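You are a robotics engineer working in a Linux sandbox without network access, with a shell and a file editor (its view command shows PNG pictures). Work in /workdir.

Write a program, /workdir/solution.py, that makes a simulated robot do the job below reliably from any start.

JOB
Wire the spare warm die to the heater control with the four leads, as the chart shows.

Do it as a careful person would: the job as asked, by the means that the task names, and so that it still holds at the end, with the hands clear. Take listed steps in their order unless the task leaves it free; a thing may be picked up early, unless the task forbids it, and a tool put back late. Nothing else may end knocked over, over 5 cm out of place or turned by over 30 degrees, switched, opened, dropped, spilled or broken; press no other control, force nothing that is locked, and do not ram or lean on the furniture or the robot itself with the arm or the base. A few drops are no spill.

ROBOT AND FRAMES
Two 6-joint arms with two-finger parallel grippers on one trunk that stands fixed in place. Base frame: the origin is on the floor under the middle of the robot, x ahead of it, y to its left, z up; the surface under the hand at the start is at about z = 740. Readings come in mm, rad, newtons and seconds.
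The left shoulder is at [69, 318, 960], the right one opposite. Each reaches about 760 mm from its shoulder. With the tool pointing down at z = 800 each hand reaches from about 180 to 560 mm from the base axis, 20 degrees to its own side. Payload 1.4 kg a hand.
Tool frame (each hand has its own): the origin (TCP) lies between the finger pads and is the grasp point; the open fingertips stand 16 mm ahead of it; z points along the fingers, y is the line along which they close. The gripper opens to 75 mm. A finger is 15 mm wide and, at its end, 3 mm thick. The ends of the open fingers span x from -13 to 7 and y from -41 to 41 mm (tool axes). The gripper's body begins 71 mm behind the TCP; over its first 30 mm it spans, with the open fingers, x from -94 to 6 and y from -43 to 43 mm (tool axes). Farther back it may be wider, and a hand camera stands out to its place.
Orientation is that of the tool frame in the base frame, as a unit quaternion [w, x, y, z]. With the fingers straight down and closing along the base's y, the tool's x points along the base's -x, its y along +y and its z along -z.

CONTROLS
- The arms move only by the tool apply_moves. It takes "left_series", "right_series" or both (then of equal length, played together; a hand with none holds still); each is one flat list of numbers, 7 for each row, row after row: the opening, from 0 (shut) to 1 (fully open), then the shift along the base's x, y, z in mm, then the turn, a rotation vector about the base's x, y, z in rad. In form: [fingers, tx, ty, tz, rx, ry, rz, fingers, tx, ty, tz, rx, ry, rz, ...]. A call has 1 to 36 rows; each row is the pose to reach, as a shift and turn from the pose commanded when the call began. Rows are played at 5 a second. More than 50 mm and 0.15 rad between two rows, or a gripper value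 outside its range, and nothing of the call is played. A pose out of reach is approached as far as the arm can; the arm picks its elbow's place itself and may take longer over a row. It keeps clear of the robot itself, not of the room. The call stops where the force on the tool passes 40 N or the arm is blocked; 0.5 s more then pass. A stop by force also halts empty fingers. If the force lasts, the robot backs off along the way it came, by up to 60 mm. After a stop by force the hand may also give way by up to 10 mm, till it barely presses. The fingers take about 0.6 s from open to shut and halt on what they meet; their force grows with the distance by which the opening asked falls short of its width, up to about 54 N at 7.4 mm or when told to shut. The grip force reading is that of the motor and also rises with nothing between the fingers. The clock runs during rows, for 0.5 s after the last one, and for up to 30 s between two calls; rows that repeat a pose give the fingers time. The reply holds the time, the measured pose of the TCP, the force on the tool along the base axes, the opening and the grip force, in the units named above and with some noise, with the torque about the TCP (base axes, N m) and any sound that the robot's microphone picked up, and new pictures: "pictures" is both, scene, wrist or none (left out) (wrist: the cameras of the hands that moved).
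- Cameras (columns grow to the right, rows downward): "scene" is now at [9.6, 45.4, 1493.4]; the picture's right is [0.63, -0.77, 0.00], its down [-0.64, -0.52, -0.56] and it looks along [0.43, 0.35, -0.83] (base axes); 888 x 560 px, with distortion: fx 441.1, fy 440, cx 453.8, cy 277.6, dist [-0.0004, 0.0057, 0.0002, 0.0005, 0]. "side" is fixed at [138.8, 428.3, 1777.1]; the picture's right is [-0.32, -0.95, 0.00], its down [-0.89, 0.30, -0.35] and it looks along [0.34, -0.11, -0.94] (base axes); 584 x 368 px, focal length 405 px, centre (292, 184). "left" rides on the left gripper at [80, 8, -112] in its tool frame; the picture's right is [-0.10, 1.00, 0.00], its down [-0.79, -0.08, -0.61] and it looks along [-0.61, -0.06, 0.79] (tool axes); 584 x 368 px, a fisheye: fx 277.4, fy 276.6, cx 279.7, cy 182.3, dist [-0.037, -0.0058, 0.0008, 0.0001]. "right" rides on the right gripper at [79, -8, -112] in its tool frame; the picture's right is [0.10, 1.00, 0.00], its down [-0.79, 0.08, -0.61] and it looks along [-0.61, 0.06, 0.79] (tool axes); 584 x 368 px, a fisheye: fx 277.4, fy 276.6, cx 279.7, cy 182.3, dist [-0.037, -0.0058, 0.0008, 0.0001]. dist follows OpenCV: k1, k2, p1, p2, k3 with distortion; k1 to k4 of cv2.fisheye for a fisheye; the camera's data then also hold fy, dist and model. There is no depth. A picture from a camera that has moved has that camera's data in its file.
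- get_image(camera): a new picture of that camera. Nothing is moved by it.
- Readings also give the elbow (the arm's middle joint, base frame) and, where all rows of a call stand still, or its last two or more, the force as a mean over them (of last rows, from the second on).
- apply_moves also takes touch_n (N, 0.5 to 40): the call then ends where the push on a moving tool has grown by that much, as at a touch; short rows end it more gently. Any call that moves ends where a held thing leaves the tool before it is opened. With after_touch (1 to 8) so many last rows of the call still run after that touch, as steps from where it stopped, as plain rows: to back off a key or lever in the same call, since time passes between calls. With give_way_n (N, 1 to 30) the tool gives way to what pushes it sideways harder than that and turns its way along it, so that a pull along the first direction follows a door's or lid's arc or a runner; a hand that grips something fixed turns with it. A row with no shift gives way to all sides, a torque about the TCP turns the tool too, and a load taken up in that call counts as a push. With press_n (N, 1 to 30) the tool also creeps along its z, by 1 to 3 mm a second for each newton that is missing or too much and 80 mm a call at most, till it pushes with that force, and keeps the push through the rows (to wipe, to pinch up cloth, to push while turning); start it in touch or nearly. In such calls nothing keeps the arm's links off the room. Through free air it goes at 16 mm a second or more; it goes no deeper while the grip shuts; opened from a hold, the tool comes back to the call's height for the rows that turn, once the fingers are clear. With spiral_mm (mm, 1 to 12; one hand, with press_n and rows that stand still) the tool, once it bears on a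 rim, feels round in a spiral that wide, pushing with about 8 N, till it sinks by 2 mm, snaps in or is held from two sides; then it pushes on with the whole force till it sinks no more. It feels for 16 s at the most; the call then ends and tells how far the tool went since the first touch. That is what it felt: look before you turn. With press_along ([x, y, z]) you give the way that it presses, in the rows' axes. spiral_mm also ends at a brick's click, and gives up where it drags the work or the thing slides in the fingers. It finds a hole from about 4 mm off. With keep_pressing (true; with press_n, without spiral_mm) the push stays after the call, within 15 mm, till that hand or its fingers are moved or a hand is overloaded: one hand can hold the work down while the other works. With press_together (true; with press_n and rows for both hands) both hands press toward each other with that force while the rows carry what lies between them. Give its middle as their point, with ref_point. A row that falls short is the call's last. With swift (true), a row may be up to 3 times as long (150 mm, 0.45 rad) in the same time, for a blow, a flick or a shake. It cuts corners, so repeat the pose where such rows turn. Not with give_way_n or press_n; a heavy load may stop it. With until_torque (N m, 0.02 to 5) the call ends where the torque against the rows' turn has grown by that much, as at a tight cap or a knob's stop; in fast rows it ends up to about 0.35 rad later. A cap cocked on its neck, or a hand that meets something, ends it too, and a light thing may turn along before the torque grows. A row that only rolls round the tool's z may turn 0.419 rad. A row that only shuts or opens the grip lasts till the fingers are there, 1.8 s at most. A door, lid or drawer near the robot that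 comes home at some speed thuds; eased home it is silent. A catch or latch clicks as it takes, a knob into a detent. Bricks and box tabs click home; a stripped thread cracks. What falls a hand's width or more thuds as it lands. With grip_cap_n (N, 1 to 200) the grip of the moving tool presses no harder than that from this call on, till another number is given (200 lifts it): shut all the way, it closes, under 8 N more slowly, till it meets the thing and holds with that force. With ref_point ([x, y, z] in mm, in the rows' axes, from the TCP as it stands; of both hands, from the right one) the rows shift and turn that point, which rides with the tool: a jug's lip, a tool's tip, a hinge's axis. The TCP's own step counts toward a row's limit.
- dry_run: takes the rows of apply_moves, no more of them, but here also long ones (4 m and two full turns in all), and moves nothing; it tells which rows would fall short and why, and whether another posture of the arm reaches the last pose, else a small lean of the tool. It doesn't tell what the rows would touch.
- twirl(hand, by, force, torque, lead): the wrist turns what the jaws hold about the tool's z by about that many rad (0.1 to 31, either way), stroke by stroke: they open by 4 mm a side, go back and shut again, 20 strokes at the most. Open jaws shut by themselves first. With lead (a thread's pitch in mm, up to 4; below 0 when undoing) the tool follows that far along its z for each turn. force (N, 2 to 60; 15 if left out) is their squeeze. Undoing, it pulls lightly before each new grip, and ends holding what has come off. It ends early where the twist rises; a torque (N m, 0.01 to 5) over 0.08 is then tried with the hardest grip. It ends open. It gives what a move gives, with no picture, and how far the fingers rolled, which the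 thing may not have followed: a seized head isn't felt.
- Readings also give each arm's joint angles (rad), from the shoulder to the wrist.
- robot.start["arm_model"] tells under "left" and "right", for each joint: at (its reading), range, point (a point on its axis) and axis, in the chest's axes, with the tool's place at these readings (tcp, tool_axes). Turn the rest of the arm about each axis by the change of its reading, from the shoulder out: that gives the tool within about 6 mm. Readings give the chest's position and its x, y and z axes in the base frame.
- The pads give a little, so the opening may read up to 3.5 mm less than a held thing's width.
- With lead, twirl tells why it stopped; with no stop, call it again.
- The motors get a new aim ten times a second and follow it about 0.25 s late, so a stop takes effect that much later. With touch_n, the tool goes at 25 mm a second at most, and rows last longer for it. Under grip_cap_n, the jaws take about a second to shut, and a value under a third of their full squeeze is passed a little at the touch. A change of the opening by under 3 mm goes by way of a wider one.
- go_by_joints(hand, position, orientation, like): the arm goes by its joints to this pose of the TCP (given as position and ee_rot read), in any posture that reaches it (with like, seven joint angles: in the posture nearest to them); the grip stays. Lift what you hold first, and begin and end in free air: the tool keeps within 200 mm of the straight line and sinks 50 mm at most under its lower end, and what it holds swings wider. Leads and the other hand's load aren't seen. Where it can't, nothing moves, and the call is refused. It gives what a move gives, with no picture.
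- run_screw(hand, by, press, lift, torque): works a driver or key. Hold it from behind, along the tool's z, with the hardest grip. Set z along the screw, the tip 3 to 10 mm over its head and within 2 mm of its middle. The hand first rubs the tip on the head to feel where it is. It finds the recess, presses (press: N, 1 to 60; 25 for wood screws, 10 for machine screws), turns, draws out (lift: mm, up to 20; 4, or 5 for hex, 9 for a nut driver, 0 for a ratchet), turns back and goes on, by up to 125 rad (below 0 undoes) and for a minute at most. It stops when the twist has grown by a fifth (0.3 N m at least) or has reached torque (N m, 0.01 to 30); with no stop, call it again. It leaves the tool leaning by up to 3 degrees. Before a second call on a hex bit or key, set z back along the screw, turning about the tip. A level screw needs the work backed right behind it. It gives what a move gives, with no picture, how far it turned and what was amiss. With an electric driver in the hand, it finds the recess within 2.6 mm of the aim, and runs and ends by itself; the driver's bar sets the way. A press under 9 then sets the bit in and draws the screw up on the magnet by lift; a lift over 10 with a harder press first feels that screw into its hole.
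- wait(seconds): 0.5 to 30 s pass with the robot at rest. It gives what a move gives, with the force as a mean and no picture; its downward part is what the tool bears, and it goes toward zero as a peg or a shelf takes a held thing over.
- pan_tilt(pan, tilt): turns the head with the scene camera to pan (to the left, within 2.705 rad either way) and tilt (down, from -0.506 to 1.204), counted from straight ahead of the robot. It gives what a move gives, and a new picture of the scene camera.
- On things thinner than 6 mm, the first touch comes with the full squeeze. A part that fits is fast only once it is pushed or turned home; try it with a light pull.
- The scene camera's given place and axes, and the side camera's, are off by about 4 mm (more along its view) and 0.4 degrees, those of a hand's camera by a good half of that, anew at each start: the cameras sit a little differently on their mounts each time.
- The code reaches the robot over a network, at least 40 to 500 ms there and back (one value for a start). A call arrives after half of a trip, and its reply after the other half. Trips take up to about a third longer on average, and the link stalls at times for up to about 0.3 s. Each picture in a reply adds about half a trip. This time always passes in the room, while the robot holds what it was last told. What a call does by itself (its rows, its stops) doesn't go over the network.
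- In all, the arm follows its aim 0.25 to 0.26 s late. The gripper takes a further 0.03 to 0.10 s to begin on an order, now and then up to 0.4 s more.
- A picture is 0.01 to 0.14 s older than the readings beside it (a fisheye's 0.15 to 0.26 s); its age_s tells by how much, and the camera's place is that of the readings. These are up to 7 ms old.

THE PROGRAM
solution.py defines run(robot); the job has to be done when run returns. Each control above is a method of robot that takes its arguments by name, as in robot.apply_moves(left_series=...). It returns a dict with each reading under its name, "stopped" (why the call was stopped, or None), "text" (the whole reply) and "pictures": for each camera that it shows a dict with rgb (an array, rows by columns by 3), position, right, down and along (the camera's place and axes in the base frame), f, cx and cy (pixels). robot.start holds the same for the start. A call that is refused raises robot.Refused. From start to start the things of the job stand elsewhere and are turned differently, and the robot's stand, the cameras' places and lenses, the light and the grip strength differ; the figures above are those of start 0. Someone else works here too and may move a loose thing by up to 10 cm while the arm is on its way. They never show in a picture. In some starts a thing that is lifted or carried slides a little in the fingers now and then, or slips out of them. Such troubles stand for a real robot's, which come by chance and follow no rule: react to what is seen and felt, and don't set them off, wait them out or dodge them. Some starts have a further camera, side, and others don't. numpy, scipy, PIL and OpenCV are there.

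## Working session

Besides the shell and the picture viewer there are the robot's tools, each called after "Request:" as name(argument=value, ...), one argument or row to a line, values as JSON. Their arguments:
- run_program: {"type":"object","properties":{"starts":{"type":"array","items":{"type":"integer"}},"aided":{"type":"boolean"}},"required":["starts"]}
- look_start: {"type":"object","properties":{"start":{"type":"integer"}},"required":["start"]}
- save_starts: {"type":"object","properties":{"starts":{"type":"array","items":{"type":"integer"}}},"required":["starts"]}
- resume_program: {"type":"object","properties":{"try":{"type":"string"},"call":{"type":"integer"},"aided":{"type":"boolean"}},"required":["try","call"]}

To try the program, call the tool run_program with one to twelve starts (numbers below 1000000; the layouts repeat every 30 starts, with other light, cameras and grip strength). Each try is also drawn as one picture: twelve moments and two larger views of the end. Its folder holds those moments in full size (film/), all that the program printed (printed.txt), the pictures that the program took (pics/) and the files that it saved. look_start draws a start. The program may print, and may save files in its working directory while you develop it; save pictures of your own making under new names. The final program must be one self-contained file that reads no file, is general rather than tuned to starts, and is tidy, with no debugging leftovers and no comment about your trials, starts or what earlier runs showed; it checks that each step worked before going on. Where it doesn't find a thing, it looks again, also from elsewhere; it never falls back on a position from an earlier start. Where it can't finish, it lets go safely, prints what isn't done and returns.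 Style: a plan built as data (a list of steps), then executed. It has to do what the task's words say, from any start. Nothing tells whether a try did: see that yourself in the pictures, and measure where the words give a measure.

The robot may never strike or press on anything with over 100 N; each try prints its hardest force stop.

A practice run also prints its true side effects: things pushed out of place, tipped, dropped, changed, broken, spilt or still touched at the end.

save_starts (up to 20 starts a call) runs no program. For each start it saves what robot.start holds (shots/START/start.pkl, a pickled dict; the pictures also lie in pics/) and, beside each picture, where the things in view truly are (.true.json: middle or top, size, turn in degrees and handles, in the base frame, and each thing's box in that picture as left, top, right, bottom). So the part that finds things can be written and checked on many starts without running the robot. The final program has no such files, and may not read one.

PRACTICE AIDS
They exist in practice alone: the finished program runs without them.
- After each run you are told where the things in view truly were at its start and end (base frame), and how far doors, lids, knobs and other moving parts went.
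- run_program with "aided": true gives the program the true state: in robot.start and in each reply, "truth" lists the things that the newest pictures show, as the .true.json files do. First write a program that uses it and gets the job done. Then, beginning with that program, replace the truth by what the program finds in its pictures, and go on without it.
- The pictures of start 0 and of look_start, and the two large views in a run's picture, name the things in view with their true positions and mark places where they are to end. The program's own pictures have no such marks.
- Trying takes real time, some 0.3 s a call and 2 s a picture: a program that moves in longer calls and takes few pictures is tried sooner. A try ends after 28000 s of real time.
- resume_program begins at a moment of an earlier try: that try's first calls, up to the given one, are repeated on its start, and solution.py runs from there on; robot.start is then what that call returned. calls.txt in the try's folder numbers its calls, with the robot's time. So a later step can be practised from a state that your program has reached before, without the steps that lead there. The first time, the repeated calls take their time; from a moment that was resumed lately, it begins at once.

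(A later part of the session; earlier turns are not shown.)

```bash
cd /workdir; cat src/a_core.py src/c_plugs.py src/d_survey.py
```

```text
"""Wire the spare warm die to the heater control with four leads, as the chart shows.

Lengths are in mm, poses are 4 x 4 matrices or stacks of them. The rig's frame lies on the bench midway between
the two box fronts, x into the boxes, y to the left. A plug's frame lies in the middle of its
body, x along the pin.
"""

import copy
import functools
import itertools
import re

import cv2
import numpy as np
from numpy.linalg import inv as inverse
from scipy import ndimage
from scipy.optimize import least_squares
from scipy.sparse.csgraph import dijkstra
from scipy.spatial.transform import Rotation

BENCH = 740.0
X, Y, Z = np.eye(3)
DEG = np.pi / 180

# The parts.
SOCKETS = {"H1": 190, "H2": 142, "T1": 94, "T2": 46, "A": -46, "B": -94, "C": -142, "D": -190}
SOCKET_HEIGHT = 45.0
BOX_SIZE = (92.0, 208.0)
BOX_MIDDLE = 118.0
BOX_HEIGHTS = {1: 101.0, -1: 83.0}  # the heater on the left, the die holder on the right
RIG_BOXES = [((0, 14, 0), (92, 223, 101)), ((0, -223, 0), (92, -14, 83)), ((25, -145, 0), (80, -90, 130)), ((-4, -252, 0), (96, 252, 6))]
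BENCH_EDGE = -300.0
CHART_BOX = ((110, -330, 0), (450, 330, 330))
BODY = np.array([14.0, 7.0, 7.0])
ROUNDING = 2.0
BOOT = 12.0
CABLE_RADIUS, CABLE_LENGTH = 2.5, 450.0
PIN = {"red": 10.0, "orange": 10.0, "green": 30.0, "blue": 30.0}
HUES = {"red": (-28, 13), "orange": (15, 68), "green": (85, 165), "blue": (178, 252)}
VIVID = {"red": 0.36, "orange": 0.36, "green": 0.2, "blue": 0.3}  # chroma over brightness that is surely a lead


# ---------------------------------------------------------------- geometry

def turn(vector):
    return Rotation.from_rotvec(vector).as_matrix()


def about(axis, angle):
    return turn(np.multiply.outer(angle, axis))


def turn_vector(rotation):
    return Rotation.from_matrix(rotation[:3, :3]).as_rotvec()


def pose(place=(0, 0, 0), rotation=np.eye(3)):
    out = np.zeros(max(np.shape(place)[:-1], np.shape(rotation)[:-2]) + (4, 4))
    out[..., :3, :3], out[..., :3, 3], out[..., 3, 3] = rotation, place, 1
    return out


def flat_pose(x, y, z, yaw):
    return pose(np.stack(np.broadcast_arrays(x, y, z), axis=-1), about(Z, yaw))


def small_pose(step):
    return pose(step[:3], turn(step[3:6]))


def carry(frame, points):
    origin = frame[..., :3, 3] if np.ndim(points) == 1 else frame[..., None, :3, 3]
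    return np.asarray(points, float) @ frame[..., :3, :3].swapaxes(-1, -2) + origin


def shifted(frame, shift):
    return pose(frame[..., :3, 3] + shift, frame[..., :3, :3])


def difference(frame, other):
    """The shift and the turn that lead from other to frame."""
    return frame[:3, 3] - other[:3, 3], turn_vector(frame[:3, :3] @ other[:3, :3].T)


def yaw_of(frame):
    return np.arctan2(frame[..., 1, 0], frame[..., 0, 0])


def spot(points):
    """Places on the bench as complex numbers."""
    return points[..., 0] + 1j * points[..., 1]


def wrap(angle):
    return (angle + np.pi) % (2 * np.pi) - np.pi


def ramp(value, low, high):
    return np.clip((value - low) / (high - low), 0, 1)


def blur(image, sigma):
    return cv2.GaussianBlur(image, (0, 0), sigma)


def sample(image, pixels):
    pixels = np.asarray(pixels, np.float32)
    return cv2.remap(image, pixels[..., 0], pixels[..., 1], cv2.INTER_LINEAR)


def likeness(image, look, noise=3.0):
    """Normalised correlation of look at each place in image; plain areas score low."""
    look = (look - look.mean()) / (look.std() * look.size)
    rows, cols = np.array(image.shape) - look.shape + 1
    mean, square = (cv2.blur(power, look.shape[::-1], anchor=(0, 0))[:rows, :cols] for power in (image, image * image))
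    return cv2.matchTemplate(image, look, cv2.TM_CCORR) / np.sqrt(np.maximum(square - mean * mean, 0) + noise ** 2)


def robust_fit(residuals, spread, start=0.0):
    """Parameters that minimise residuals (in sigmas), held near zero by their prior spread."""
    spread = np.asarray(spread, float)

    def cost(change):
        r = residuals(start + change * spread)
        return np.r_[np.sign(r) * np.sqrt(4 * np.log1p(r * r / 4)), start / spread + change]

    return start + least_squares(cost, np.zeros(len(spread)), method="lm", xtol=1e-5, ftol=1e-5).x * spread


class View:
    """A picture with its lens and the best known pose of its camera."""

    def __init__(self, picture):
        self.rgb = picture["rgb"]
        self.focal = np.array([picture["f"], picture.get("fy", picture["f"])])
        self.centre = np.array([picture["cx"], picture["cy"]])
        self.dist = np.array(picture.get("dist", np.zeros(5)), float)
        self.fisheye = picture.get("model") == "fisheye"
        axes = np.column_stack([picture[key] for key in ("right", "down", "along")])
        self.pose = pose(picture["position"], turn(turn_vector(axes)))
        self.grey = self.rgb.astype(np.float32).mean(axis=2)
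        self._colour, self._paints = None, {}

    def project(self, points, camera=None):
        local = carry(inverse(self.pose if camera is None else camera), points)
        k = self.dist
        if self.fisheye:
            radius = np.maximum(np.hypot(local[..., 0], local[..., 1]), 1e-9)
            angle = np.minimum(np.arctan2(radius, local[..., 2]), 1.7)
            a2 = angle * angle
            plane = local[..., :2] * (angle * (1 + a2 * (k[0] + a2 * (k[1] + a2 * (k[2] + a2 * k[3])))) / radius)[..., None]
        else:
            x, y = (np.clip(local[..., i] / np.maximum(local[..., 2], 1), -2, 2) for i in (0, 1))
            r2 = x * x + y * y
            gain = 1 + r2 * (k[0] + r2 * (k[1] + r2 * k[4]))
            plane = np.stack([x * gain + 2 * k[2] * x * y + k[3] * (r2 + 2 * x * x),
                              y * gain + 2 * k[3] * x * y + k[2] * (r2 + 2 * y * y)], axis=-1)
        return plane * self.focal + self.centre

    def colour(self):
        """Hue, chroma and brightness, with the colour cast taken out."""
        if self._colour is None:
            rgb = blur(self.rgb.astype(np.float32), 0.5)
            top, low = rgb.max(axis=2), rgb.min(axis=2)
            neutral = (top > 70) & (top < 245) & (top - low < 0.27 * top)
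            cast = np.median(rgb[neutral] / top[neutral][:, None], axis=0) if neutral.sum() > 200 else np.ones(3)
            washed_out = ramp((top > 250).mean(), 0.2, 0.5)
            rgb = np.minimum(rgb * (cast.max() / cast) ** (1 - washed_out), 255).astype(np.float32)
            a = rgb[..., 0] - (rgb[..., 1] + rgb[..., 2]) / 2
            b = (rgb[..., 1] - rgb[..., 2]) * 0.866
            self._colour = np.arctan2(b, a) / DEG, np.hypot(a, b), rgb.max(axis=2)
        return self._colour

    def tint(self, colour):
        """Chroma where the hue is that of this lead, else zero."""
        hue, chroma, _ = self.colour()
        low, high = HUES[colour]
        off = np.abs((hue - (low + high) / 2 + 180) % 360 - 180)
        return (chroma * ramp((high - low) / 2 - off, -2, 3)).astype(np.float32)

    def paint(self, colour):
        """How surely (0 to 1) each pixel shows this lead."""
        if colour not in self._paints:
            share = self.tint(colour) / (np.minimum(self.colour()[2], 170) + 18)
            self._paints[colour] = ramp(share / VIVID[colour], 0.36, 1).astype(np.float32)
        return self._paints[colour]


# ---------------------------------------------------------------- plugs

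CORNERS = np.array(list(itertools.product((-1, 1), repeat=3))) * (BODY - ROUNDING)
EDGE_INSET = 0.4  # pixels by which the colour ends inside the outline


def outline_edges(view, tint, plug, reach):
    """Points round the plug's outline: place in the plug, outward normal, pixel of the colour's edge."""
    corners = view.project(carry(plug, CORNERS))
    scale = view.focal[0] / np.linalg.norm(plug[:3, 3] - view.pose[:3, 3])
    hull = cv2.convexHull(corners.astype(np.float32), returnPoints=False).ravel()
    boot = view.project(carry(plug, np.outer(-BODY[0] - np.linspace(0, BOOT + 12, 12), X)))
    steps = np.arange(-reach - 2.5, reach + 2.51, 0.5)
    found = []
    for a, b in zip(hull, np.roll(hull, -1)):
        side = corners[b] - corners[a]
        length = np.linalg.norm(side)
        normal = np.array([side[1], -side[0]]) / max(length, 1e-6)
        normal *= np.sign(normal @ (corners[a] - corners.mean(axis=0)))
        count = int(length / 2)
        for share in (np.arange(count) + 0.5) / max(count, 1):
            rim = corners[a] + share * side + normal * ROUNDING * scale
            if np.linalg.norm(boot - rim, axis=1).min() < 4.2 * scale:
                continue
            line = sample(tint, (rim + steps[:, None] * normal)[None])[0]
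            inside, outside = line[:-10], line[10:]
            fall = (line[3:-7] - line[7:-3]) * (outside < 0.5 * inside) * (inside > 8)
            best = np.argmax(fall * np.exp(-0.5 * (steps[5:-5] / reach) ** 2))
            if fall[best] > 3:
                slope = np.maximum(-np.diff(line[best + 1:best + 10]), 0) ** 2
                edge = slope @ (steps[best + 1:best + 9] + 0.25) / slope.sum()
                found.append((CORNERS[a] + share * (CORNERS[b] - CORNERS[a]), normal, rim + edge * normal))
            else:
                found.append(None)
    seen = [item for item in found if item]
    return [np.array(column) for column in zip(*seen)], len(found)


def fit_plug(view, colour, guess, spread, reaches=(5, 3, 2, 1.5)):
    """The plug's pose fitted to its outline, and the share of the outline that agrees.

    spread tells how far guess may be off: along and about the plug's own axes.
    """
    tint, step, share = view.tint(colour), np.zeros(6), 0.0
    for reach in reaches:
        edges, total = outline_edges(view, tint, guess @ small_pose(step), reach)
        if not edges or len(edges[0]) < 6:
            return guess, 0.0
        places, normals, pixels = edges

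        def misses(change):
            points = carry(guess @ small_pose(change), places)
            rounding = ROUNDING * view.focal[0] / np.linalg.norm(points - view.pose[:3, 3], axis=1)
            return ((pixels - view.project(points)) * normals).sum(axis=1) - rounding + EDGE_INSET

        step = robust_fit(lambda change: misses(change) / (0.35 * reach), spread, step)
        share = (np.abs(misses(step)) < 1.0).sum() / total
    return guess @ small_pose(step), share


# Points round a plug, seen from above, with their outward normals.
RIM = np.array([(x, y * 7, 0, 0, y, 0) for x in (-10, -5, 0, 5, 10) for y in (-1, 1)]
               + [(x * 14, y, 0, x, 0, 0) for x in (-1, 1) for y in (-4.5, -3.5, 3.5, 4.5)], float)
STUBS = np.array([[(-26 - run * np.cos(bend), run * np.sin(bend), -1 - run / 8) for run in (5, 10, 15, 20)]
                  for bend in np.linspace(-0.6, 0.6, 7)])


def search_plug(view, colour, centre, reach, yaws):
    """The best fitting pose of a level plug near centre, and its score (good from 0.7)."""
    paint = view.paint(colour)

    def best_of(centre, offsets, yaws):
        places = centre + np.array([(x, y, 0) for x in offsets for y in offsets])
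        best = -np.inf, None
        for yaw in yaws:
            def painted(points):
                return sample(paint, view.project(places[:, None] + points.reshape(-1, 3) @ about(Z, yaw).T))

            sight = about(Z, -yaw) @ (centre - view.pose[:3, 3])
            upward = np.outer(np.sign(RIM[:, 3:] @ sight), Z)
            inside = painted(RIM[:, :3] - 2.5 * RIM[:, 3:] + 4.5 * upward)
            outside = painted(RIM[:, :3] + 2.5 * RIM[:, 3:] + 8.5 * upward)
            behind, ahead = (painted(STUBS * (way, 1, 1)).reshape(len(places), len(STUBS), -1).mean(axis=2).max(axis=1) for way in (1, -1))
            scores = (inside - outside).mean(axis=1) + 0.3 * (behind - ahead)
            if scores.max() > best[0]:
                best = scores.max(), flat_pose(*places[scores.argmax()], yaw)
        return best

    _, plug = best_of(centre, np.arange(-reach, reach + 1, 2.5), yaws)
    score, plug = best_of(plug[:3, 3], np.arange(-3, 3.1, 1), yaw_of(plug) + np.arange(-12, 13, 3) * DEG)
    return plug, score


# ---------------------------------------------------------------- the view from above

def bench_map(view, image, height, centre, half_size, scale, yaw=0.0):
    """image straightened onto a level plane, up being along yaw; and the place of each pixel."""
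    right, up = grid(*half_size, scale)
    points = carry(flat_pose(*centre[:2], BENCH + height, yaw), np.stack([up, -right, 0 * up], axis=-1))
    return sample(image, view.project(points)), points


def top_looks(scale):
    """The looks of the two box tops: each with its middle in the rig's frame."""
    right, up = grid(BOX_SIZE[1] / 2 - 3, BOX_SIZE[0] / 2 - 3, scale)
    depth = up + BOX_SIZE[0] / 2
    for side, height in BOX_HEIGHTS.items():
        middle = side * BOX_MIDDLE
        look = sum(ink(name, right - middle + y, depth - 16) for name, y in SOCKETS.items() if side * y > 0)
        if side > 0:
            look = -look - (0.5 + 0.5 * np.cos(right * 2 * np.pi / 10.05)) * (np.abs(right) < 73) * (np.abs(depth - 61) < 22)
        else:
            look = look + 0.25 * (np.abs(right) < 60) * (depth > 32)
        yield np.array([BOX_SIZE[0] / 2, middle, height]), blur(look.astype(np.float32), 1.2 * scale)


def find_rig(view, near):
    """The rig's frame from the looks of the box tops, and how well they match."""
    scale, half = 0.5, np.array([350.0, 350.0])
    looks = list(top_looks(scale))

    def search(centre, half, yaws):
        best = 0.0, pose(centre)
        for yaw in yaws:
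            total = 0
            for (middle, look), weight in zip(looks, (0.6, 0.4)):
                margin = np.array(look.shape[::-1]) // 2 / scale
                image, _ = bench_map(view, view.grey, middle[2], centre + about(Z, yaw) @ middle, half + margin, scale, yaw)
                total = total + weight * likeness(image, look, 8)
            value, offset = peak(total)
            if value > best[0] and offset is not None:
                best = value, flat_pose(*(centre + about(Z, yaw) @ (X * offset[1] - Y * offset[0]) / scale)[:2], BENCH, yaw)
        return best

    value, rig = search(near, half, np.angle(spot(near)) + np.arange(-81, 82, 3) * DEG)
    value, rig = search(rig[:3, 3], half / 25, yaw_of(rig) + np.arange(-3, 3.1, 0.5) * DEG)
    return rig, value


def box_distance(points, boxes):
    """The distance of each point from the nearest of some boxes (low corner, high corner); negative inside."""
    boxes = np.asarray(boxes, float)
    beyond = np.maximum(boxes[:, 0] - points[..., None, :], points[..., None, :] - boxes[:, 1])
    return (np.linalg.norm(np.maximum(beyond, 0), axis=-1) + np.minimum(beyond.max(axis=-1), 0)).min(axis=-1)


def plug_boxes(sockets):
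    """Boxes round the plugs in these sockets."""
    return [((-45, SOCKETS[name] - 9, SOCKET_HEIGHT - 10), (0, SOCKETS[name] + 9, SOCKET_HEIGHT + 9)) for name in sockets]


def hidden(view, rig, points, boxes):
    """Which points of the bench lie behind some boxes, as the camera sees it."""
    eye, points = carry(inverse(rig), view.pose[:3, 3]), carry(inverse(rig), points)
    covered = np.zeros(points.shape[:-1], bool)
    for box in np.array(boxes):
        shares = (box[:, None, None] - eye) / (points - eye + 1e-9)
        covered |= shares.min(axis=0).max(axis=-1) < np.minimum(shares.max(axis=0).min(axis=-1), 1)
    return covered


def cable_points(paint, points, scale, spacing):
    """Places along the middle of the cable in a straightened map, and the cable's yaw at each."""
    smooth, radius = blur(paint, 1.5 * scale), round(9 * scale)
    free = np.pad(np.ones((len(paint) - 2 * radius, paint.shape[1] - 2 * radius), np.uint8), radius)
    rows, cols = np.nonzero(smooth > 0.3)
    disc = np.hypot(*grid(radius, radius, 1)) <= radius
    found = []
    for index in np.argsort(-smooth[rows, cols]):
        row, col = rows[index], cols[index]
        if free[row, col]:
            cv2.circle(free, (int(col), int(row)), round(spacing * scale), 0, -1)
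            window = np.s_[row - radius:row + radius + 1, col - radius:col + radius + 1]
            near, weights = points[window][disc][:, :2], paint[window][disc] ** 2 + 1e-6
            spreads, axes = np.linalg.eigh(np.cov(near.T, aweights=weights))
            if spreads[0] < 0.4 * spreads[1]:
                across = axes[:, 0] @ (np.average(near, axis=0, weights=weights) - points[row, col, :2])
                found.append((*(points[row, col, :2] + across * axes[:, 0]), np.arctan2(axes[1, 1], axes[0, 1])))
    return np.reshape(found, (-1, 3))


class Lead:
    """What a picture shows of a lead on the bench: its loose plugs, and (x, y, yaw) along its cable."""

    def __init__(self, view, colour, paint, points, scale, loose_ends):
        thick = blur(paint, 5 * scale)
        tops = np.argwhere((thick > 0.55) & (thick == cv2.dilate(thick, np.ones((round(30 * scale),) * 2))))
        found = [search_plug(view, colour, np.r_[points[row, col, :2], BENCH + BODY[2]], 7.5, np.arange(0, 360, 15) * DEG) for row, col in tops[:12]]
        self.plugs = []
        for plug, score in sorted(found, key=lambda item: -item[1]):
            if score > 0.9 and len(self.plugs) < loose_ends and all(np.linalg.norm(plug[:2, 3] - other[:2, 3]) > 20 for other in self.plugs):
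                self.plugs.append(plug)
        self.cable = cable_points(paint, points, scale, 9)
        for plug in self.plugs:
            self.cable = self.cable[np.linalg.norm(self.cable[:, :2] - plug[:2, 3], axis=1) > 24]
        self.spots = spot(self.cable)
        parts = [(self.spots, CABLE_RADIUS)]
        for plug in self.plugs:
            for first, last, radius in ((-BODY[0] - BOOT, -BODY[0], 4), (-8, 8, BODY[1]), (BODY[0], BODY[0] + PIN[colour] - 3, 3)):
                parts.append((spot(carry(plug, np.outer(np.linspace(first, last, 4), X))), radius))
        self.outline = np.concatenate([places for places, _ in parts])
        self.radii = np.concatenate([np.full(len(places), radius) for places, radius in parts])

    def trace(self, origin):
        """For each point of the cable, the places that lead from it to origin."""
        places = np.r_[self.spots, origin]
        hops = places[:, None] - places
        askew = np.abs(np.sin(np.angle(hops) - np.r_[self.cable[:, 2], 0]))
        askew[:, -1] = 0
        _, before = dijkstra(np.abs(hops) * (1 + np.abs(hops) / 15 + askew + askew.T) + 1e-6, indices=len(places) - 1, return_predecessors=True)
        paths = []
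        for index in range(len(self.spots)):
            path = [index]
            while before[path[-1]] >= 0:
                path.append(before[path[-1]])
            paths.append(places[path])
        return paths


def socket_pose(rig, socket, gap=0.0):
    """The pose of a plug in line with a socket, its body this far from the front."""
    return rig @ pose((-gap - BODY[0], SOCKETS[socket], SOCKET_HEIGHT))


def find_plugged(view, rig, socket, colour):
    """How far the body of a plug in this socket stands from the front, and to the left; None if there is no such plug."""
    home = socket_pose(rig, socket)
    plug, score = search_plug(view, colour, carry(home, -10 * X), 15, [yaw_of(rig)])
    plug, _ = fit_plug(view, colour, plug, np.r_[3, 3, 0.01, 0.01, 0.01, 6 * DEG], (2, 1.5, 1.5))
    ahead, aside, _ = carry(inverse(home), plug[:3, 3])
    debug("gap", socket, round(-ahead, 1), round(aside, 1), round(score, 2))  #D
    return np.array([-ahead, aside]) if score > 0.5 and abs(aside) < 7 and -ahead < PIN[colour] else None


def find_leads(view, rig, filled):
    """The leads on the bench, given the sockets that each of them fills."""
    scale, leads = 0.5, {}
    area = carry(rig, (-40, 0, 0)), (585, 265), scale, yaw_of(rig)
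    _, points = bench_map(view, view.grey, 4, *area)
    seen = ~hidden(view, rig, points, RIG_BOXES[:3] + [CHART_BOX])
    for colour, sockets in filled.items():
        paint = bench_map(view, view.paint(colour), 4, *area)[0] * seen * ~hidden(view, rig, points, plug_boxes(sockets))
        leads[colour] = Lead(view, colour, paint, points, scale, 2 - len(sockets))
    return leads
```

```bash
cd /workdir; cat src/e_kin.py src/f_arm.py src/g_tinsert.py src/i_run.py; cat dev/mk.sh; cat dev/harness.py
```

```text
# ---------------------------------------------------------------- the arm's build

# Each link: the shift to its joint and that joint's axis. Then the shift to the TCP.
LINKS = [((0, 0, 0), Z), ((20, 0, 0), Y), ((0, 0, 264), Y), ((-60, 0, 245), Y), ((0, 0, 74), X), ((0, 0, 0), Z)]
TOOL_OFFSET = np.array([44.0, 0.0, 166.3])
HAND_MIDDLE = np.array([-35.0, 0.0, -100.0])
CAMERA_PLACE, CAMERA_AXIS = np.array([80.0, 0.0, -112.0]), np.array([-0.61, 0.0, 0.79])
FINGER = np.array([(16, -4, 3), (4, -15, 7), (-8, -26, 11), (-20, -37, 15), (-33, -49, 20), (-47, -86, 25)])  # z, least x, thickness
FULL_OPENING = 75.0
JOINT_RANGES = np.array([(-2.55, 2.55), (-1.53, 2.05), (0.55, 3.05), (-1.53, 1.53), (-1.53, 1.53), (-2.05, 2.05)])
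JOINT_STIFFNESS = np.array([80e3, 80e3, 80e3, 10e3, 10e3, 10e3])  # N mm per rad
JOINT_GIVE = np.array([0.75, 0.75, 0.9, 2.9, 2.9, 2.9]) * 1e-6  # rad per N mm that the readings do not show
HAND_WEIGHT = 20.0


def tool_pose(place, yaw, pitch, roll=0.0):
    """Fingers down, then leant to point along yaw by pitch, then rolled about that level direction."""
    return pose(place, about(Z, yaw) @ about(X, roll) @ about(Y, np.pi - pitch))


def chain(shoulder, joints):
    """The frames of the six joints and of the tool."""
    frames = [pose(shoulder)]
    for (shift, axis), angle in zip(LINKS, joints.T):
        frames.append(frames[-1] @ pose(shift, about(axis, angle)))
    return frames[1:] + [frames[-1] @ pose(TOOL_OFFSET)]


def solve_joints(shoulder, tool):
    """The joint angles for a tool pose, with the elbow up; the arm is stretched if it falls short."""
    x, y, z = (carry(tool, -TOOL_OFFSET) - shoulder).T
    azimuth = np.arctan2(y, x)
    axes = about(Z, -azimuth) @ tool[..., :3, :3]
    lean = np.arctan2(axes[..., 0, 2], axes[..., 2, 2])
    out = np.hypot(x, y) - LINKS[1][0][0] - LINKS[4][0][2] * np.sin(lean)
    up = z - LINKS[4][0][2] * np.cos(lean)
    upper, (back, _, along) = LINKS[2][0][2], LINKS[3][0]
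    fore = np.hypot(back, along)
    bend = np.arccos(np.clip((out * out + up * up - upper * upper - fore * fore) / (2 * upper * fore), -1, 1))
    bend = np.maximum(bend, JOINT_RANGES[2, 0] + np.arctan2(back, along))
    lift = np.arctan2(out, up) - np.arctan2(fore * np.sin(bend), upper + fore * np.cos(bend))
    elbow = bend - np.arctan2(back, along)
    tilt, spin = -np.arcsin(np.clip(axes[..., 1, 2], -1, 1)), np.arctan2(axes[..., 1, 0], axes[..., 1, 1])
    return np.stack([azimuth, lift, elbow, wrap(lean - lift - elbow), tilt, spin], axis=-1)


def joint_room(joints):
    return np.minimum(joints - JOINT_RANGES[:, 0], JOINT_RANGES[:, 1] - joints).min(axis=-1)


@functools.lru_cache(maxsize=None)
def hand_points(opening, fineness=1):
    """Points on the skin of fingers, gripper and hand camera, in the tool's frame."""
    points, steps = [], np.linspace(0, len(FINGER) - 1, (len(FINGER) - 1) * fineness + 1)
    for z, front, thick in zip(*(np.interp(steps, range(len(FINGER)), column) for column in FINGER.T)):
        points += itertools.product(np.linspace(front, 6.5, 2 + int(-front / 30)), (-opening / 2 - thick, opening / 2 + thick), (z,))
    points += itertools.product(np.linspace(-94, 6, 4), (-43, 0, 43), (-71, -101))
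    points += itertools.product((-84, -4), (-40, 40), (-140, -180, -220))
    points += itertools.product((70, 89, 108), (-23, 0, 23), (-103, -123, -143))
    return np.array(points, float)


# ---------------------------------------------------------------- moving

class Setback(Exception):
    """A step did not work out; the text says why."""


class Arm:
    """One arm, moved in true poses: the errors of its joints and camera mount are learnt from pictures."""

    # How far off they may be: the joints' zeros, the arm's foot, and the shift and turn of the camera's mount.
    ERROR_SPREAD = np.r_[np.array([1, 0.7, 0.7, 2.5, 2.5, 3]) * DEG, 20, 20, 8, [2.5] * 3, [0.3 * DEG] * 3]

    def __init__(self, robot, side):
        self.robot, self.side = robot, side
        self.shoulder = np.array([60.0, 300.0 if side == "left" else -300.0, 960.0])
        self.errors, self.sightings = np.zeros(len(self.ERROR_SPREAD)), []
        self.take(robot.start)
        self.aim, self.opening, self.snapped = self.reading, min(self.width, FULL_OPENING), False

    def take(self, reply):
        w, *axis = reply[f"{self.side}_ee_rot"]
        self.reading = pose(reply[f"{self.side}_position"], Rotation.from_quat([*axis, w]).as_matrix())
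        self.width = reply[f"{self.side}_grip_width"]

    def joints(self, tool):
        return solve_joints(self.shoulder, tool)

    def tool_at(self, joints):
        return chain(self.shoulder, joints)[-1]

    def swings(self, joints, point):
        """How a point of the tool moves as each joint turns."""
        *frames, tool = chain(self.shoulder, joints)
        axes = np.stack([frame[..., :3, :3] @ axis for frame, (_, axis) in zip(frames, LINKS)], axis=-2)
        return np.cross(axes, carry(tool, [point]) - np.stack([frame[..., :3, 3] for frame in frames], axis=-2))

    def joint_errors(self, joints, errors):
        return errors[:6] - JOINT_GIVE * HAND_WEIGHT * self.swings(joints, HAND_MIDDLE)[..., 2]

    def corrected(self, reading, errors):
        joints = self.joints(reading)
        tool = self.tool_at(joints + self.joint_errors(joints, errors)) @ inverse(self.tool_at(joints)) @ reading
        return shifted(tool, errors[6:9])

    def learn(self, view, points, pixels):
        """Refit the errors to all landmarks seen so far."""
        self.sightings.append((view, points, pixels))
        readings, mounts = np.stack([(seen.reading, seen.mount) for seen, _, _ in self.sightings], axis=1)

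        def misses(errors):
            cameras = self.corrected(readings, errors) @ mounts @ small_pose(errors[9:])
            return np.concatenate([(seen.project(known, camera) - found).ravel() for (seen, known, found), camera in zip(self.sightings, cameras)])

        for slack in (10, 1.5) if len(self.sightings) < 4 else (1.5,):
            self.errors = robust_fit(lambda errors: misses(errors) / slack, self.ERROR_SPREAD, self.errors)

    @property
    def tool(self):
        return self.corrected(self.reading, self.errors)

    def read_joints(self, tool):
        """The joints' readings at a true pose."""
        joints = self.joints(shifted(tool, -self.errors[6:9]))
        return joints - self.joint_errors(joints, self.errors)

    def order(self, tool, force=(0, 0, 0), point=(0, 0, 0)):
        """The pose to command so that the soft arm gets to a true pose and pushes with force at a point of the tool."""
        joints = self.read_joints(tool)
        return self.tool_at(joints + self.swings(joints, point) @ force * (1 / JOINT_STIFFNESS + JOINT_GIVE))

    @property
    def loaded_tool(self):
        """The true pose while the arm pushes on something."""
        joints = self.joints(self.reading)
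        give = JOINT_GIVE * JOINT_STIFFNESS * (joints - self.joints(self.aim))
        return self.corrected(self.tool_at(joints + give), self.errors)

    def play(self, orders, opening=None, step=35.0, hold=1, touching=False, look=False, leash=np.inf):
        """Go through commanded poses in short rows, or with a leash until the hand trails by that much. Gives the last reply."""
        if opening is not None:
            self.opening = opening
        poses = [self.aim]
        for goal in orders:
            begin = poses[-1]
            shift, twist = difference(goal, begin)
            count = int(max(np.linalg.norm(shift) / step, np.linalg.norm(twist) / 0.11)) + 1
            poses += [pose(begin[:3, 3] + shift * k / count, turn(twist * k / count) @ begin[:3, :3]) for k in range(1, count + 1)]
        poses = poses[1:] + poses[-1:] * (hold + look)
        while poses:
            count = 20 if leash == np.inf or len(poses) < 5 else 3
            batch, poses = [self.aim] + poses[:count], poses[count:]
            options = {"pictures": "wrist"} if look and not poses else {}
            reply = self.robot.apply_moves(**self.series(batch[1:]), **options)
            self.take(reply)
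            self.snapped |= "snap" in reply["text"]
            self.aim, short = batch[-1], re.search(r"out of reach.*?row (\d+)", reply["text"])
            trail = np.linalg.norm(difference(self.aim, self.reading)[0])
            debug("     trail", round(trail)) if leash < np.inf and trail > 12 else 0  #D
            if reply["stopped"] or trail > (8 if short and not touching else leash):
                self.aim = self.reading
                return reply
            if short and touching:
                self.aim = batch[int(short[1]) - 1]
                return reply
        if not touching:
            shift, twist = difference(self.reading, self.aim)
            self.aim = pose(self.aim[:3, 3] + 0.7 * shift, turn(0.7 * twist) @ self.aim[:3, :3])
        return reply

    def series(self, orders):
        """Commanded poses as the robot takes them."""
        rows = [np.zeros(7)]
        for goal in orders:
            shift, twist = difference(goal, self.aim)
            if twist @ rows[-1][4:] < -1:
                twist *= 1 - 2 * np.pi / np.linalg.norm(twist)
            rows.append(np.r_[self.opening / FULL_OPENING, shift, twist])
        return {f"{self.side}_series": np.ravel(rows[1:]).tolist()}

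    def can_follow(self, route):
        """Whether the robot's own body lets the hand go through these true poses."""
        return "short" not in self.robot.dry_run(**self.series(self.order(route)))["text"]

    def view(self, reply=None):
        """What the hand's camera sees, from its true pose."""
        pictures = reply["pictures"] if reply and self.side in reply["pictures"] else self.robot.get_image(camera=self.side)["pictures"]
        view = View(pictures[self.side])
        view.reading, view.mount = self.reading, inverse(self.reading) @ view.pose
        view.pose = self.tool @ view.mount @ small_pose(self.errors[9:])
        return view

    def sweep(self, begin, end):
        """Poses from about begin to about end, with all joints turning evenly and within their ranges."""
        first, last = (np.clip(self.read_joints(tool), *(JOINT_RANGES + (0.06, -0.06)).T) for tool in (begin, end))
        count = min(int(np.abs(last - first).max() / 0.1) + 2, 30)
        return self.corrected(self.tool_at(np.linspace(first, last, count)), self.errors)


# ---------------------------------------------------------------- a plug at its socket

class Insertion:
    """A held plug that is moved along the line of its socket, by feel."""

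    def __init__(self, arm, approach, rig, held):
        self.arm, self.approach, self.rig, self.held = arm, approach, rig, held
        self.steer, arm.snapped = np.zeros(3), False

    def place(self):
        """Of the pin's tip, from where it belongs."""
        tip = self.approach.tip
        return carry(inverse(socket_pose(self.rig, self.approach.socket)) @ self.arm.loaded_tool @ self.held, tip) - tip

    def depth(self):
        return self.approach.pin + self.place()[0]

    def push(self, onward, force):
        """Send the plug this much farther, with this force behind it. Gives the way gained."""
        arm, before = self.arm, self.place()[0]
        goal = self.approach.plug(self.rig @ pose(self.steer), max(-before - onward, -3)) @ inverse(self.held)
        reply = arm.play([arm.order(goal, self.rig[:3, 0] * force, carry(self.held, self.approach.tip))], step=9, touching=True)
        debug("      push", force, self.place(), self.steer[1:], true_plug(self.approach.colour, arm.tool[:3, 3]))  #D
        if "out of reach" in reply["text"] and not arm.snapped:
            raise Setback("the robot's own body is in the way")
        if not arm.opening and not arm.snapped and not PLUG_WIDTHS[0] < arm.width < PLUG_WIDTHS[1]:
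            raise Setback("the plug has slipped in the fingers")
        return self.place()[0] - before

    def press(self, force, limit):
        """Push, ever harder where the plug sticks, until it snaps. Tells whether the pin is so far in that the plug may be let go."""
        for _ in range(40):
            depth = self.depth()
            if self.arm.snapped or force > (limit if depth > 5 or self.approach.pin < 15 else 8):
                break
            if depth < 8:
                self.steer[1:] = np.clip(self.steer[1:] - 0.6 * self.place()[1:], -7, 7)
            gain = self.push(4, force)
            force = max(0, force + (3 if gain < 1.5 else -2 if gain > 5 else 0))
        if self.arm.snapped:
            self.push(3, min(force + 2, 15))
            self.push(-2, 0)
            return True
        self.steer[1:] = 0
        self.push(0, 0)
        return depth > max(5, self.approach.pin / 2)

    def regrip(self):
        """Let the plug straighten in its socket, and take it again farther back."""
        arm, back = self.arm, np.clip(19 + inverse(self.held)[0, 3], 0, 4)
        debug("     REGRIP", back)  #D
        arm.play([arm.aim], opening=arm.width + 7, hold=2, touching=True)
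        self.held = self.held @ pose(back * X)
        self.push(-back, 0)
        arm.play([arm.aim], opening=0, hold=4, touching=True)

    def seat(self, limits):
        """Press with each limit of force in turn until the plug snaps. Tells whether its pin has got in."""
        entered = self.press(0, limits[0])
        for limit in limits[1:]:
            if entered and not self.arm.snapped:
                self.regrip()
                self.press(6, limit)
        return entered

    def withdraw(self, limit):
        """Draw the plug out with this force at most. Tells whether it came."""
        force = 0
        for _ in range(25):
            if self.depth() < self.approach.pin - self.approach.standoff + 3 or force > limit:
                break
            force = force + 3 if self.push(-6, -force) > -1.5 else force / 2
        return self.depth() < -3


# ---------------------------------------------------------------- the plan

def wiring_steps(job):
    """Both ends of each lead, beginning with the lead that lies nearest to the boxes. Later rounds see to what had to be put off."""

    def nearness(colour):
        places = job.plan.local(job.plan.leads[colour].outline)
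        return places.real.mean() if len(places) else np.inf

    return [(f"plug in the {colour} lead", job.connect, (colour, daring))
            for daring in DARINGS for colour in sorted(job.wiring, key=nearness, reverse=True)]


def execute(robot, steps):
    """Do the steps in their order. Tells whether all of them worked."""
    worked = True
    for title, action, arguments in steps:
        try:
            action(*arguments)
        except (Setback, robot.Refused) as setback:
            print(f"Could not {title}: {setback}")
            worked = False
    return worked


def run(robot):
    job = Job(robot)
    preparation = [("move the arms out of the view", job.clear_view, ()), ("find the boxes", job.find_boxes, ()),
                   ("read the chart", job.read_wiring, ()), ("calibrate the hand", job.calibrate, ()), ("find the leads", job.survey, ())]
    for step in preparation:
        if not execute(robot, [step]) and not execute(robot, [step]):
            print("Not done: no lead is plugged in.")
            return
    execute(robot, wiring_steps(job) + [("let go", job.let_go, ()), ("take the hand away", job.park, ())])
    missing = [f"{colour} in {socket}" for colour, sockets in job.wiring.items() for socket in sockets
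               if socket not in job.plan.seated - job.unsure]
    print("Not done: " + ", ".join(missing) if missing else "All four leads are plugged in as the chart shows.")
#!/bin/bash
# mk.sh [experiment.py]: build solution.py with the dev harness
cd /workdir; cat src/*.py $1 dev/harness.py > solution.py; python3 -m py_compile solution.py && echo built


# ================= dev harness
import pickle as _pickle, time as _time, traceback as _tb
np.set_printoptions(precision=1, suppress=True, linewidth=170, legacy='1.25')
_DBG = None
def debug(*a):
    if _DBG: _print(f'[{SPY.n}]', *a, file=_DBG, flush=True)
_print = print
def print(*a):
    debug('PRINT', *a); _LAST[:] = a
    if LOUD: _print(*a)
_LAST = []; LOUD = globals().get('LOUD', False); CAP = globals().get('CAP', 1000)
class _Cap(BaseException): pass
def restore(robot, run, upto):
    f = open(f'/workdir/runs/{run}/log.pkl', 'rb'); st = None
    while True:
        try: n, t, d = _pickle.load(f)
        except EOFError: break
        if n > upto: break
        if t == 'survey': st = d
    job = Job(robot); job.rig, errors, seated, failures, job.wiring = st
    job.arm = job.arms[0]; job.arm.errors = errors; job.plan = Planner(job.arm, job.rig, job.wiring); job.plan.seated = seated; job.plan.tried = failures
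    job.plan.approaches = {k: job.plan.best_approach(c, k) for c in job.wiring for k in job.wiring[c]}
    return job
def true_plug(colour, near):
    t = [t for t in SPY.truth or [] if t['name'] == colour + ' plug']
    if not t: return ''
    t = min(t, key=lambda t: np.linalg.norm(np.array(t['centre']) - near)); return t['centre'], t['tilt']
def _local(job, T): return np.r_[carry(inverse(job.rig), T[:3, 3])[:2], wrap(yaw_of(T) - yaw_of(job.rig)) / DEG].round()
def describe(job, grip, goal):
    style = 'style', round(grip.hold[0] / DEG), round(grip.roll / DEG), round(grip.yaw / DEG)
    if goal in SOCKETS: debug('  PLUG', grip.colour, _local(job, grip.target), '->', goal, *style, grip.info)
    else: debug('  MOVEPLUG' if grip.on_plug else '  CABLE', grip.colour, _local(job, grip.target), '->', _local(job, goal.target), 'expect', *[_local(job, lying(*e, 0)) for e in goal.expected], *style, grip.info, 'plugs', [_local(job, p) for p in job.plan.leads[grip.colour].plugs])
class _Spy:
    def __init__(s, robot):
        s._r = robot; s.start = robot.start; s.Refused = robot.Refused; s.n = 0; s.truth = robot.start.get('truth'); s.t = 0
        s.f = open('log.pkl', 'wb'); s.note('start', robot.start)
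    def note(s, tag, data):
        _pickle.dump((s.n, tag, data), s.f); s.f.flush()
    def __getattr__(s, name):
        def call(**kw):
            if s.n > CAP: raise _Cap()
            r = getattr(s._r, name)(**kw); s.n += 1; s.t = r.get('time_s', s.t)
            if r.get('truth'): s.truth = r['truth']
            s.note(name, (kw, r))
            if r.get('stopped'): debug('   !! stopped', r['stopped'])
            for line in r['text'].split('\n'):
                if name != 'dry_run' and ('heard' in line or 'short' in line or 'left the' in line): debug('   ..', line[:200])
            return r
        return call
_run = run
def run(robot):
    global SPY, _DBG
    SPY = _Spy(robot); _DBG = open('debug.txt', 'w')
    try: _run(SPY)
    except _Cap: _LAST[:] = ['CAPPED']
    except Exception: debug(_tb.format_exc()); raise
    finally: _print(*_LAST * (not LOUD), 'calls', SPY.n, 'cpu %.0f' % _time.process_time())
```

```bash
cd /workdir; python3 dev/maps.py 031_start100 30 620 4; cat dev/maps.py | head -60; grep -v "fits\|trail\|gap \|push " runs/031_start100/debug.txt | grep -v "calib\|approach\|seen\|down\|refit\|survey\|held" | cut -c1-200 | head -90
```

```text
"""maps.py run from to [cols]: top-down maps of the surveys with the moves that followed"""
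import sys,re; sys.path.insert(0,'/workdir/dev')
from tools import *
S=lib(); DEG=S.DEG
run,lo,hi=sys.argv[1],int(sys.argv[2]),int(sys.argv[3]); cols=int(sys.argv[4]) if len(sys.argv)>4 else 3
lines={}
for l in open(f'/workdir/runs/{run}/debug.txt'):
    m=re.match(r'\[(\d+)\]\s+(PLUG|CABLE|MOVEPLUG) (\w+) (.*)',l)
    if m: lines[int(m.group(1))]=m.groups()[1:]
ims=[]; k=0.62 if cols>2 else .85; half=(400,235); cx=int(os.environ.get("CX",-85)); half=(400,235) if cx==-85 else (400,270)
C={'red':(0,0,255),'orange':(0,160,255),'green':(0,200,0),'blue':(255,80,0)}
for n,tag,d in entries(run):
    if n>hi: break
    if tag=='pan_tilt': view=S.View(d[1]['pictures']['scene'])
    if tag=='survey' and n>=lo and (n in lines or '-a' in sys.argv):
        rig=d[0]; im,_=S.bench_map(view,view.rgb,4,S.carry(rig,(cx,0,0)),half,k,S.yaw_of(rig)); im=im[:,:,::-1].copy()
        px=lambda x,y:(int((half[0]-y)*k),int((half[1]-x+cx)*k))
        t=str(n)
        if n in lines:
            kind,c,rest=lines[n]; A=[np.array(a.split(),float) for a in re.findall(r'\[([-\d. ]+)\]',rest)]; t+=' '+kind+' '+c
            sk=int(re.search(r'style \S+ \S+ (\S+)',rest).group(1)) if 'style' in rest else 0
            def hand(a,col): cv2.circle(im,px(*a[:2]),6,col,2); cv2.line(im,px(*a[:2]),px(a[0]-35*np.cos((a[2]+sk)*DEG),a[1]-35*np.sin((a[2]+sk)*DEG)),(0,0,0),2)
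            hand(A[0],C[c])
            if kind!='PLUG':
                hand(A[1],(255,255,255)); cv2.arrowedLine(im,px(*A[0][:2]),px(*A[1][:2]),(255,255,255),1,cv2.LINE_AA,tipLength=.05); e=A[2]
                cv2.arrowedLine(im,px(*e[:2]),px(e[0]+40*np.cos(e[2]*DEG),e[1]+40*np.sin(e[2]*DEG)),(255,0,255),2,cv2.LINE_AA,tipLength=.3)
        ims.append(label(im,t))
sheet(ims,cols)
[5] rig [526.  327.9] 0.14788975654115824 0.68632495
[6] chart 0 0.95 {'red': ('H1', 'C'), 'orange': ('H2', 'A'), 'green': ('T1', 'D'), 'blue': ('T2', 'B')}
[32] errors [ 0.4 -0.   0.7 -3.7  0.   2.2] [-22.9  -8.    8.1  -0.1   0.1  -1.8] [0.  0.2 0.2]
[36]   PLUG red [ -3. 318.  78.] -> H1 style 37 -13 -12 (0.41, 0.0)
[43]      shut 13.0
[55]    .. heard: snap
[56]    !! stopped stopped in row 4 (left hand): the arm was blocked; the commanded pose is now the measured one
[64] PRINT Could not plug in the red lead: it is put off
[64]   CABLE green [-50. 128.  76.] -> [-150.  150.   91.] expect [-170.  219.  110.] [ -84. -214.  -96.] style 35 -8 0 (0.72, 3.63, [408, 72]) plugs [array([ -90., -272., -102.]), array([-23., 195., 
[71]      shut 3.0
[82]   PLUG green [ -87. -252.  -93.] -> D style 37 0 0 (0.0, 0.0)
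[90]      shut 13.0
[100] PRINT Setback: the green plug does not sit well in the fingers
[111]   PLUG green [ -59. -238.  -54.] -> D style 37 0 0 (0.0, 0.0)
[119]      shut 13.0
[139]    .. heard: snap
[149]   CABLE green [-120.  -66.   99.] -> [-130. -120.   99.] expect [-145.  167.   89.] style 15 0 180 (1.16, 1.96, [290]) plugs [array([-143.,  219.,   90.])]
[156]      shut 2.5
[168]   CABLE green [-148.  -90.   85.] -> [-150. -150.   85.] expect [-137.  109.   93.] style 15 0 180 (1.29, 2.64, [260]) plugs [array([-145.,  168.,  102.])]
[176]      shut 2.8
[188]   CABLE green [-158. -116.   74.] -> [-150. -180.   74.] expect [-130.   93.   91.] style 15 0 0 (1.39, 3.19, [278]) plugs []
[195]      shut 1.8
[206]   CABLE green [-182. -140.   91.] -> [-210. -180.   91.] expect [-133.   52.   79.] style 15 0 180 (0.98, 3.51, [249]) plugs [array([-124.,   98.,   90.])]
[214]      shut 2.8
[228]   CABLE green [-206. -140.   70.] -> [-230. -180.   70.] expect [-132.   28.   68.] style 15 0 0 (0.91, 3.93, [232]) plugs [array([-115.,   70.,   72.])]
[235]      shut 2.5
[246] PRINT Could not plug in the green lead: it is put off
[246]   PLUG blue [-111.  384.   87.] -> T2 style 37 0 0 (0.0, 0.0)
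[253]      shut 13.0
[277]    !! stopped stopped in row 5 (left hand): the arm was blocked; the commanded pose is now the measured one
[278]    .. heard: snap
[279]    !! stopped stopped in row 4 (left hand): the arm was blocked; the commanded pose is now the measured one
[287]   CABLE blue [-230. -106.  101.] -> [-150.  -60.  146.] expect [-115.  -80.  -29.] style 15 0 180 (0.19, 0.67, [40]) plugs [array([-226., -146.,  -84.])]
[295]      shut 2.8
[309]   CABLE blue [-162.  -64.  146.] -> [-230.   -0. -124.] expect [-205.   44.   61.] style 15 0 180 (0.24, 0.88, [51]) plugs [array([-118.,  -89.,  -30.])]
[317]      shut 2.5
[337]   CABLE blue [-222.    0. -168.] -> [-170.  -30.  162.] expect [-123.  -41.  -12.] style 15 0 180 (0.27, 1.16, [49]) plugs [array([-175.,   12.,   15.])]
[343]      shut 2.5
[356]   PLUG blue [-132.  -38.  -12.] -> B style 37 0 0 (0.32, 0.32)
[363]      shut 13.0
[363] PRINT Setback: the blue plug does not sit well in the fingers
[371]   PLUG blue [-134.  -39.   -9.] -> B style 37 0 0 (1.2, 1.2)
[378]      shut 13.0
[395]    .. heard: snap
[404]   PLUG orange [-224.  204.   84.] -> H2 style 37 0 0 (0.0, 0.0)
[410]      shut 13.0
[431]    .. heard: snap
[440]   PLUG orange [-235. -229. -102.] -> A style 37 0 0 (0.0, 0.0)
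[448]      shut 13.0
[470]    !! stopped stopped in row 5 (left hand): the arm was blocked; the commanded pose is now the measured one
[471]    !! stopped stopped in row 15 (left hand): the arm was blocked; the commanded pose is now the measured one
[471]    .. heard: snap
[472]    !! stopped stopped in row 17 (left hand): the arm was blocked; the commanded pose is now the measured one
[480]   PLUG red [-161. -133.  -81.] -> C style 37 0 0 (0.73, 0.73)
[487]      shut 13.0
[504]    !! stopped stopped in row 5 (left hand): the arm was blocked; the commanded pose is now the measured one
[504]    .. heard: snap
[514]   CABLE green [-200. -188.  132.] -> [ -90. -210.  132.] expect [-149.   47.   99.] style 15 0 180 (1.47, 3.15, [303]) plugs []
[522]      shut 2.8
[535] PRINT Could not plug in the green lead: it is put off
[535]   CABLE green [-113.  -80.   88.] -> [-110. -150.   88.] expect [-143.   20.  102.] style 15 0 180 (3.97, 3.05, [175]) plugs []
[543]      shut 0.0
[543] PRINT Setback: the green lead is not properly in the fingers
[551] PRINT Could not plug in the green lead: it is put off
[551]   CABLE green [-130.  -46.  107.] -> [-110.  -90.  107.] expect [-148.   40.  102.] style 15 0 180 (5.76, 2.93, [136]) plugs []
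[558]      shut 4.5
[571]   CABLE green [-134.    8.   97.] -> [-150.  -90.    7.] expect [-124. -154.  -69.] style 15 0 0 (4.06, 1.62, [70]) plugs []
[578]    .. heard: thud
[578]      shut 4.0
[581]    .. heard: thud
[589]    off [26.1 43.8  8.4]
[590]    .. heard: pop
[598]   PLUG green [-94. -24.  33.] -> T1 style 37 0 0 (0.0, 0.0)
[605]      shut 13.0
[633]    !! stopped stopped in row 5 (left hand): the arm was blocked; the commanded pose is now the measured one
[634]      REGRIP 3.4366321942454885
[643]    !! stopped stopped in row 5 (left hand): the arm was blocked; the commanded pose is now the measured one
[644]    !! stopped stopped in row 14 (left hand): the arm was blocked; the commanded pose is now the measured one
[645]    !! stopped stopped in row 17 (left hand): the arm was blocked; the commanded pose is now the measured one
[646]    !! stopped stopped in row 20 (left hand): the arm was blocked; the commanded pose is now the measured one
[646]    .. heard: snap
[647]    !! stopped stopped in row 16 (left hand): the arm was blocked; the commanded pose is now the measured one
[662]   CABLE orange [-138.   10. -156.] -> [ -90. -180. -126.] expect [-49.  86.  66.] style 15 0 180 (0.87, 6.13, [281]) plugs [array([ -8., 228.,  84.])]
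[668]      shut 2.0
[689]      shut 13.0
[694]    !! stopped stopped in row 5 (left hand): the arm was blocked; the commanded pose is now the measured one
[695]    !! stopped stopped in row 18 (left hand): the arm was blocked; the commanded pose is now the measured one
[696]      REGRIP 4.0
[702]    !! stopped stopped in row 5 (left hand): the arm was blocked; the commanded pose is now the measured one
[703]    !! stopped stopped in row 17 (left hand): the arm was blocked; the commanded pose is now the measured one
```

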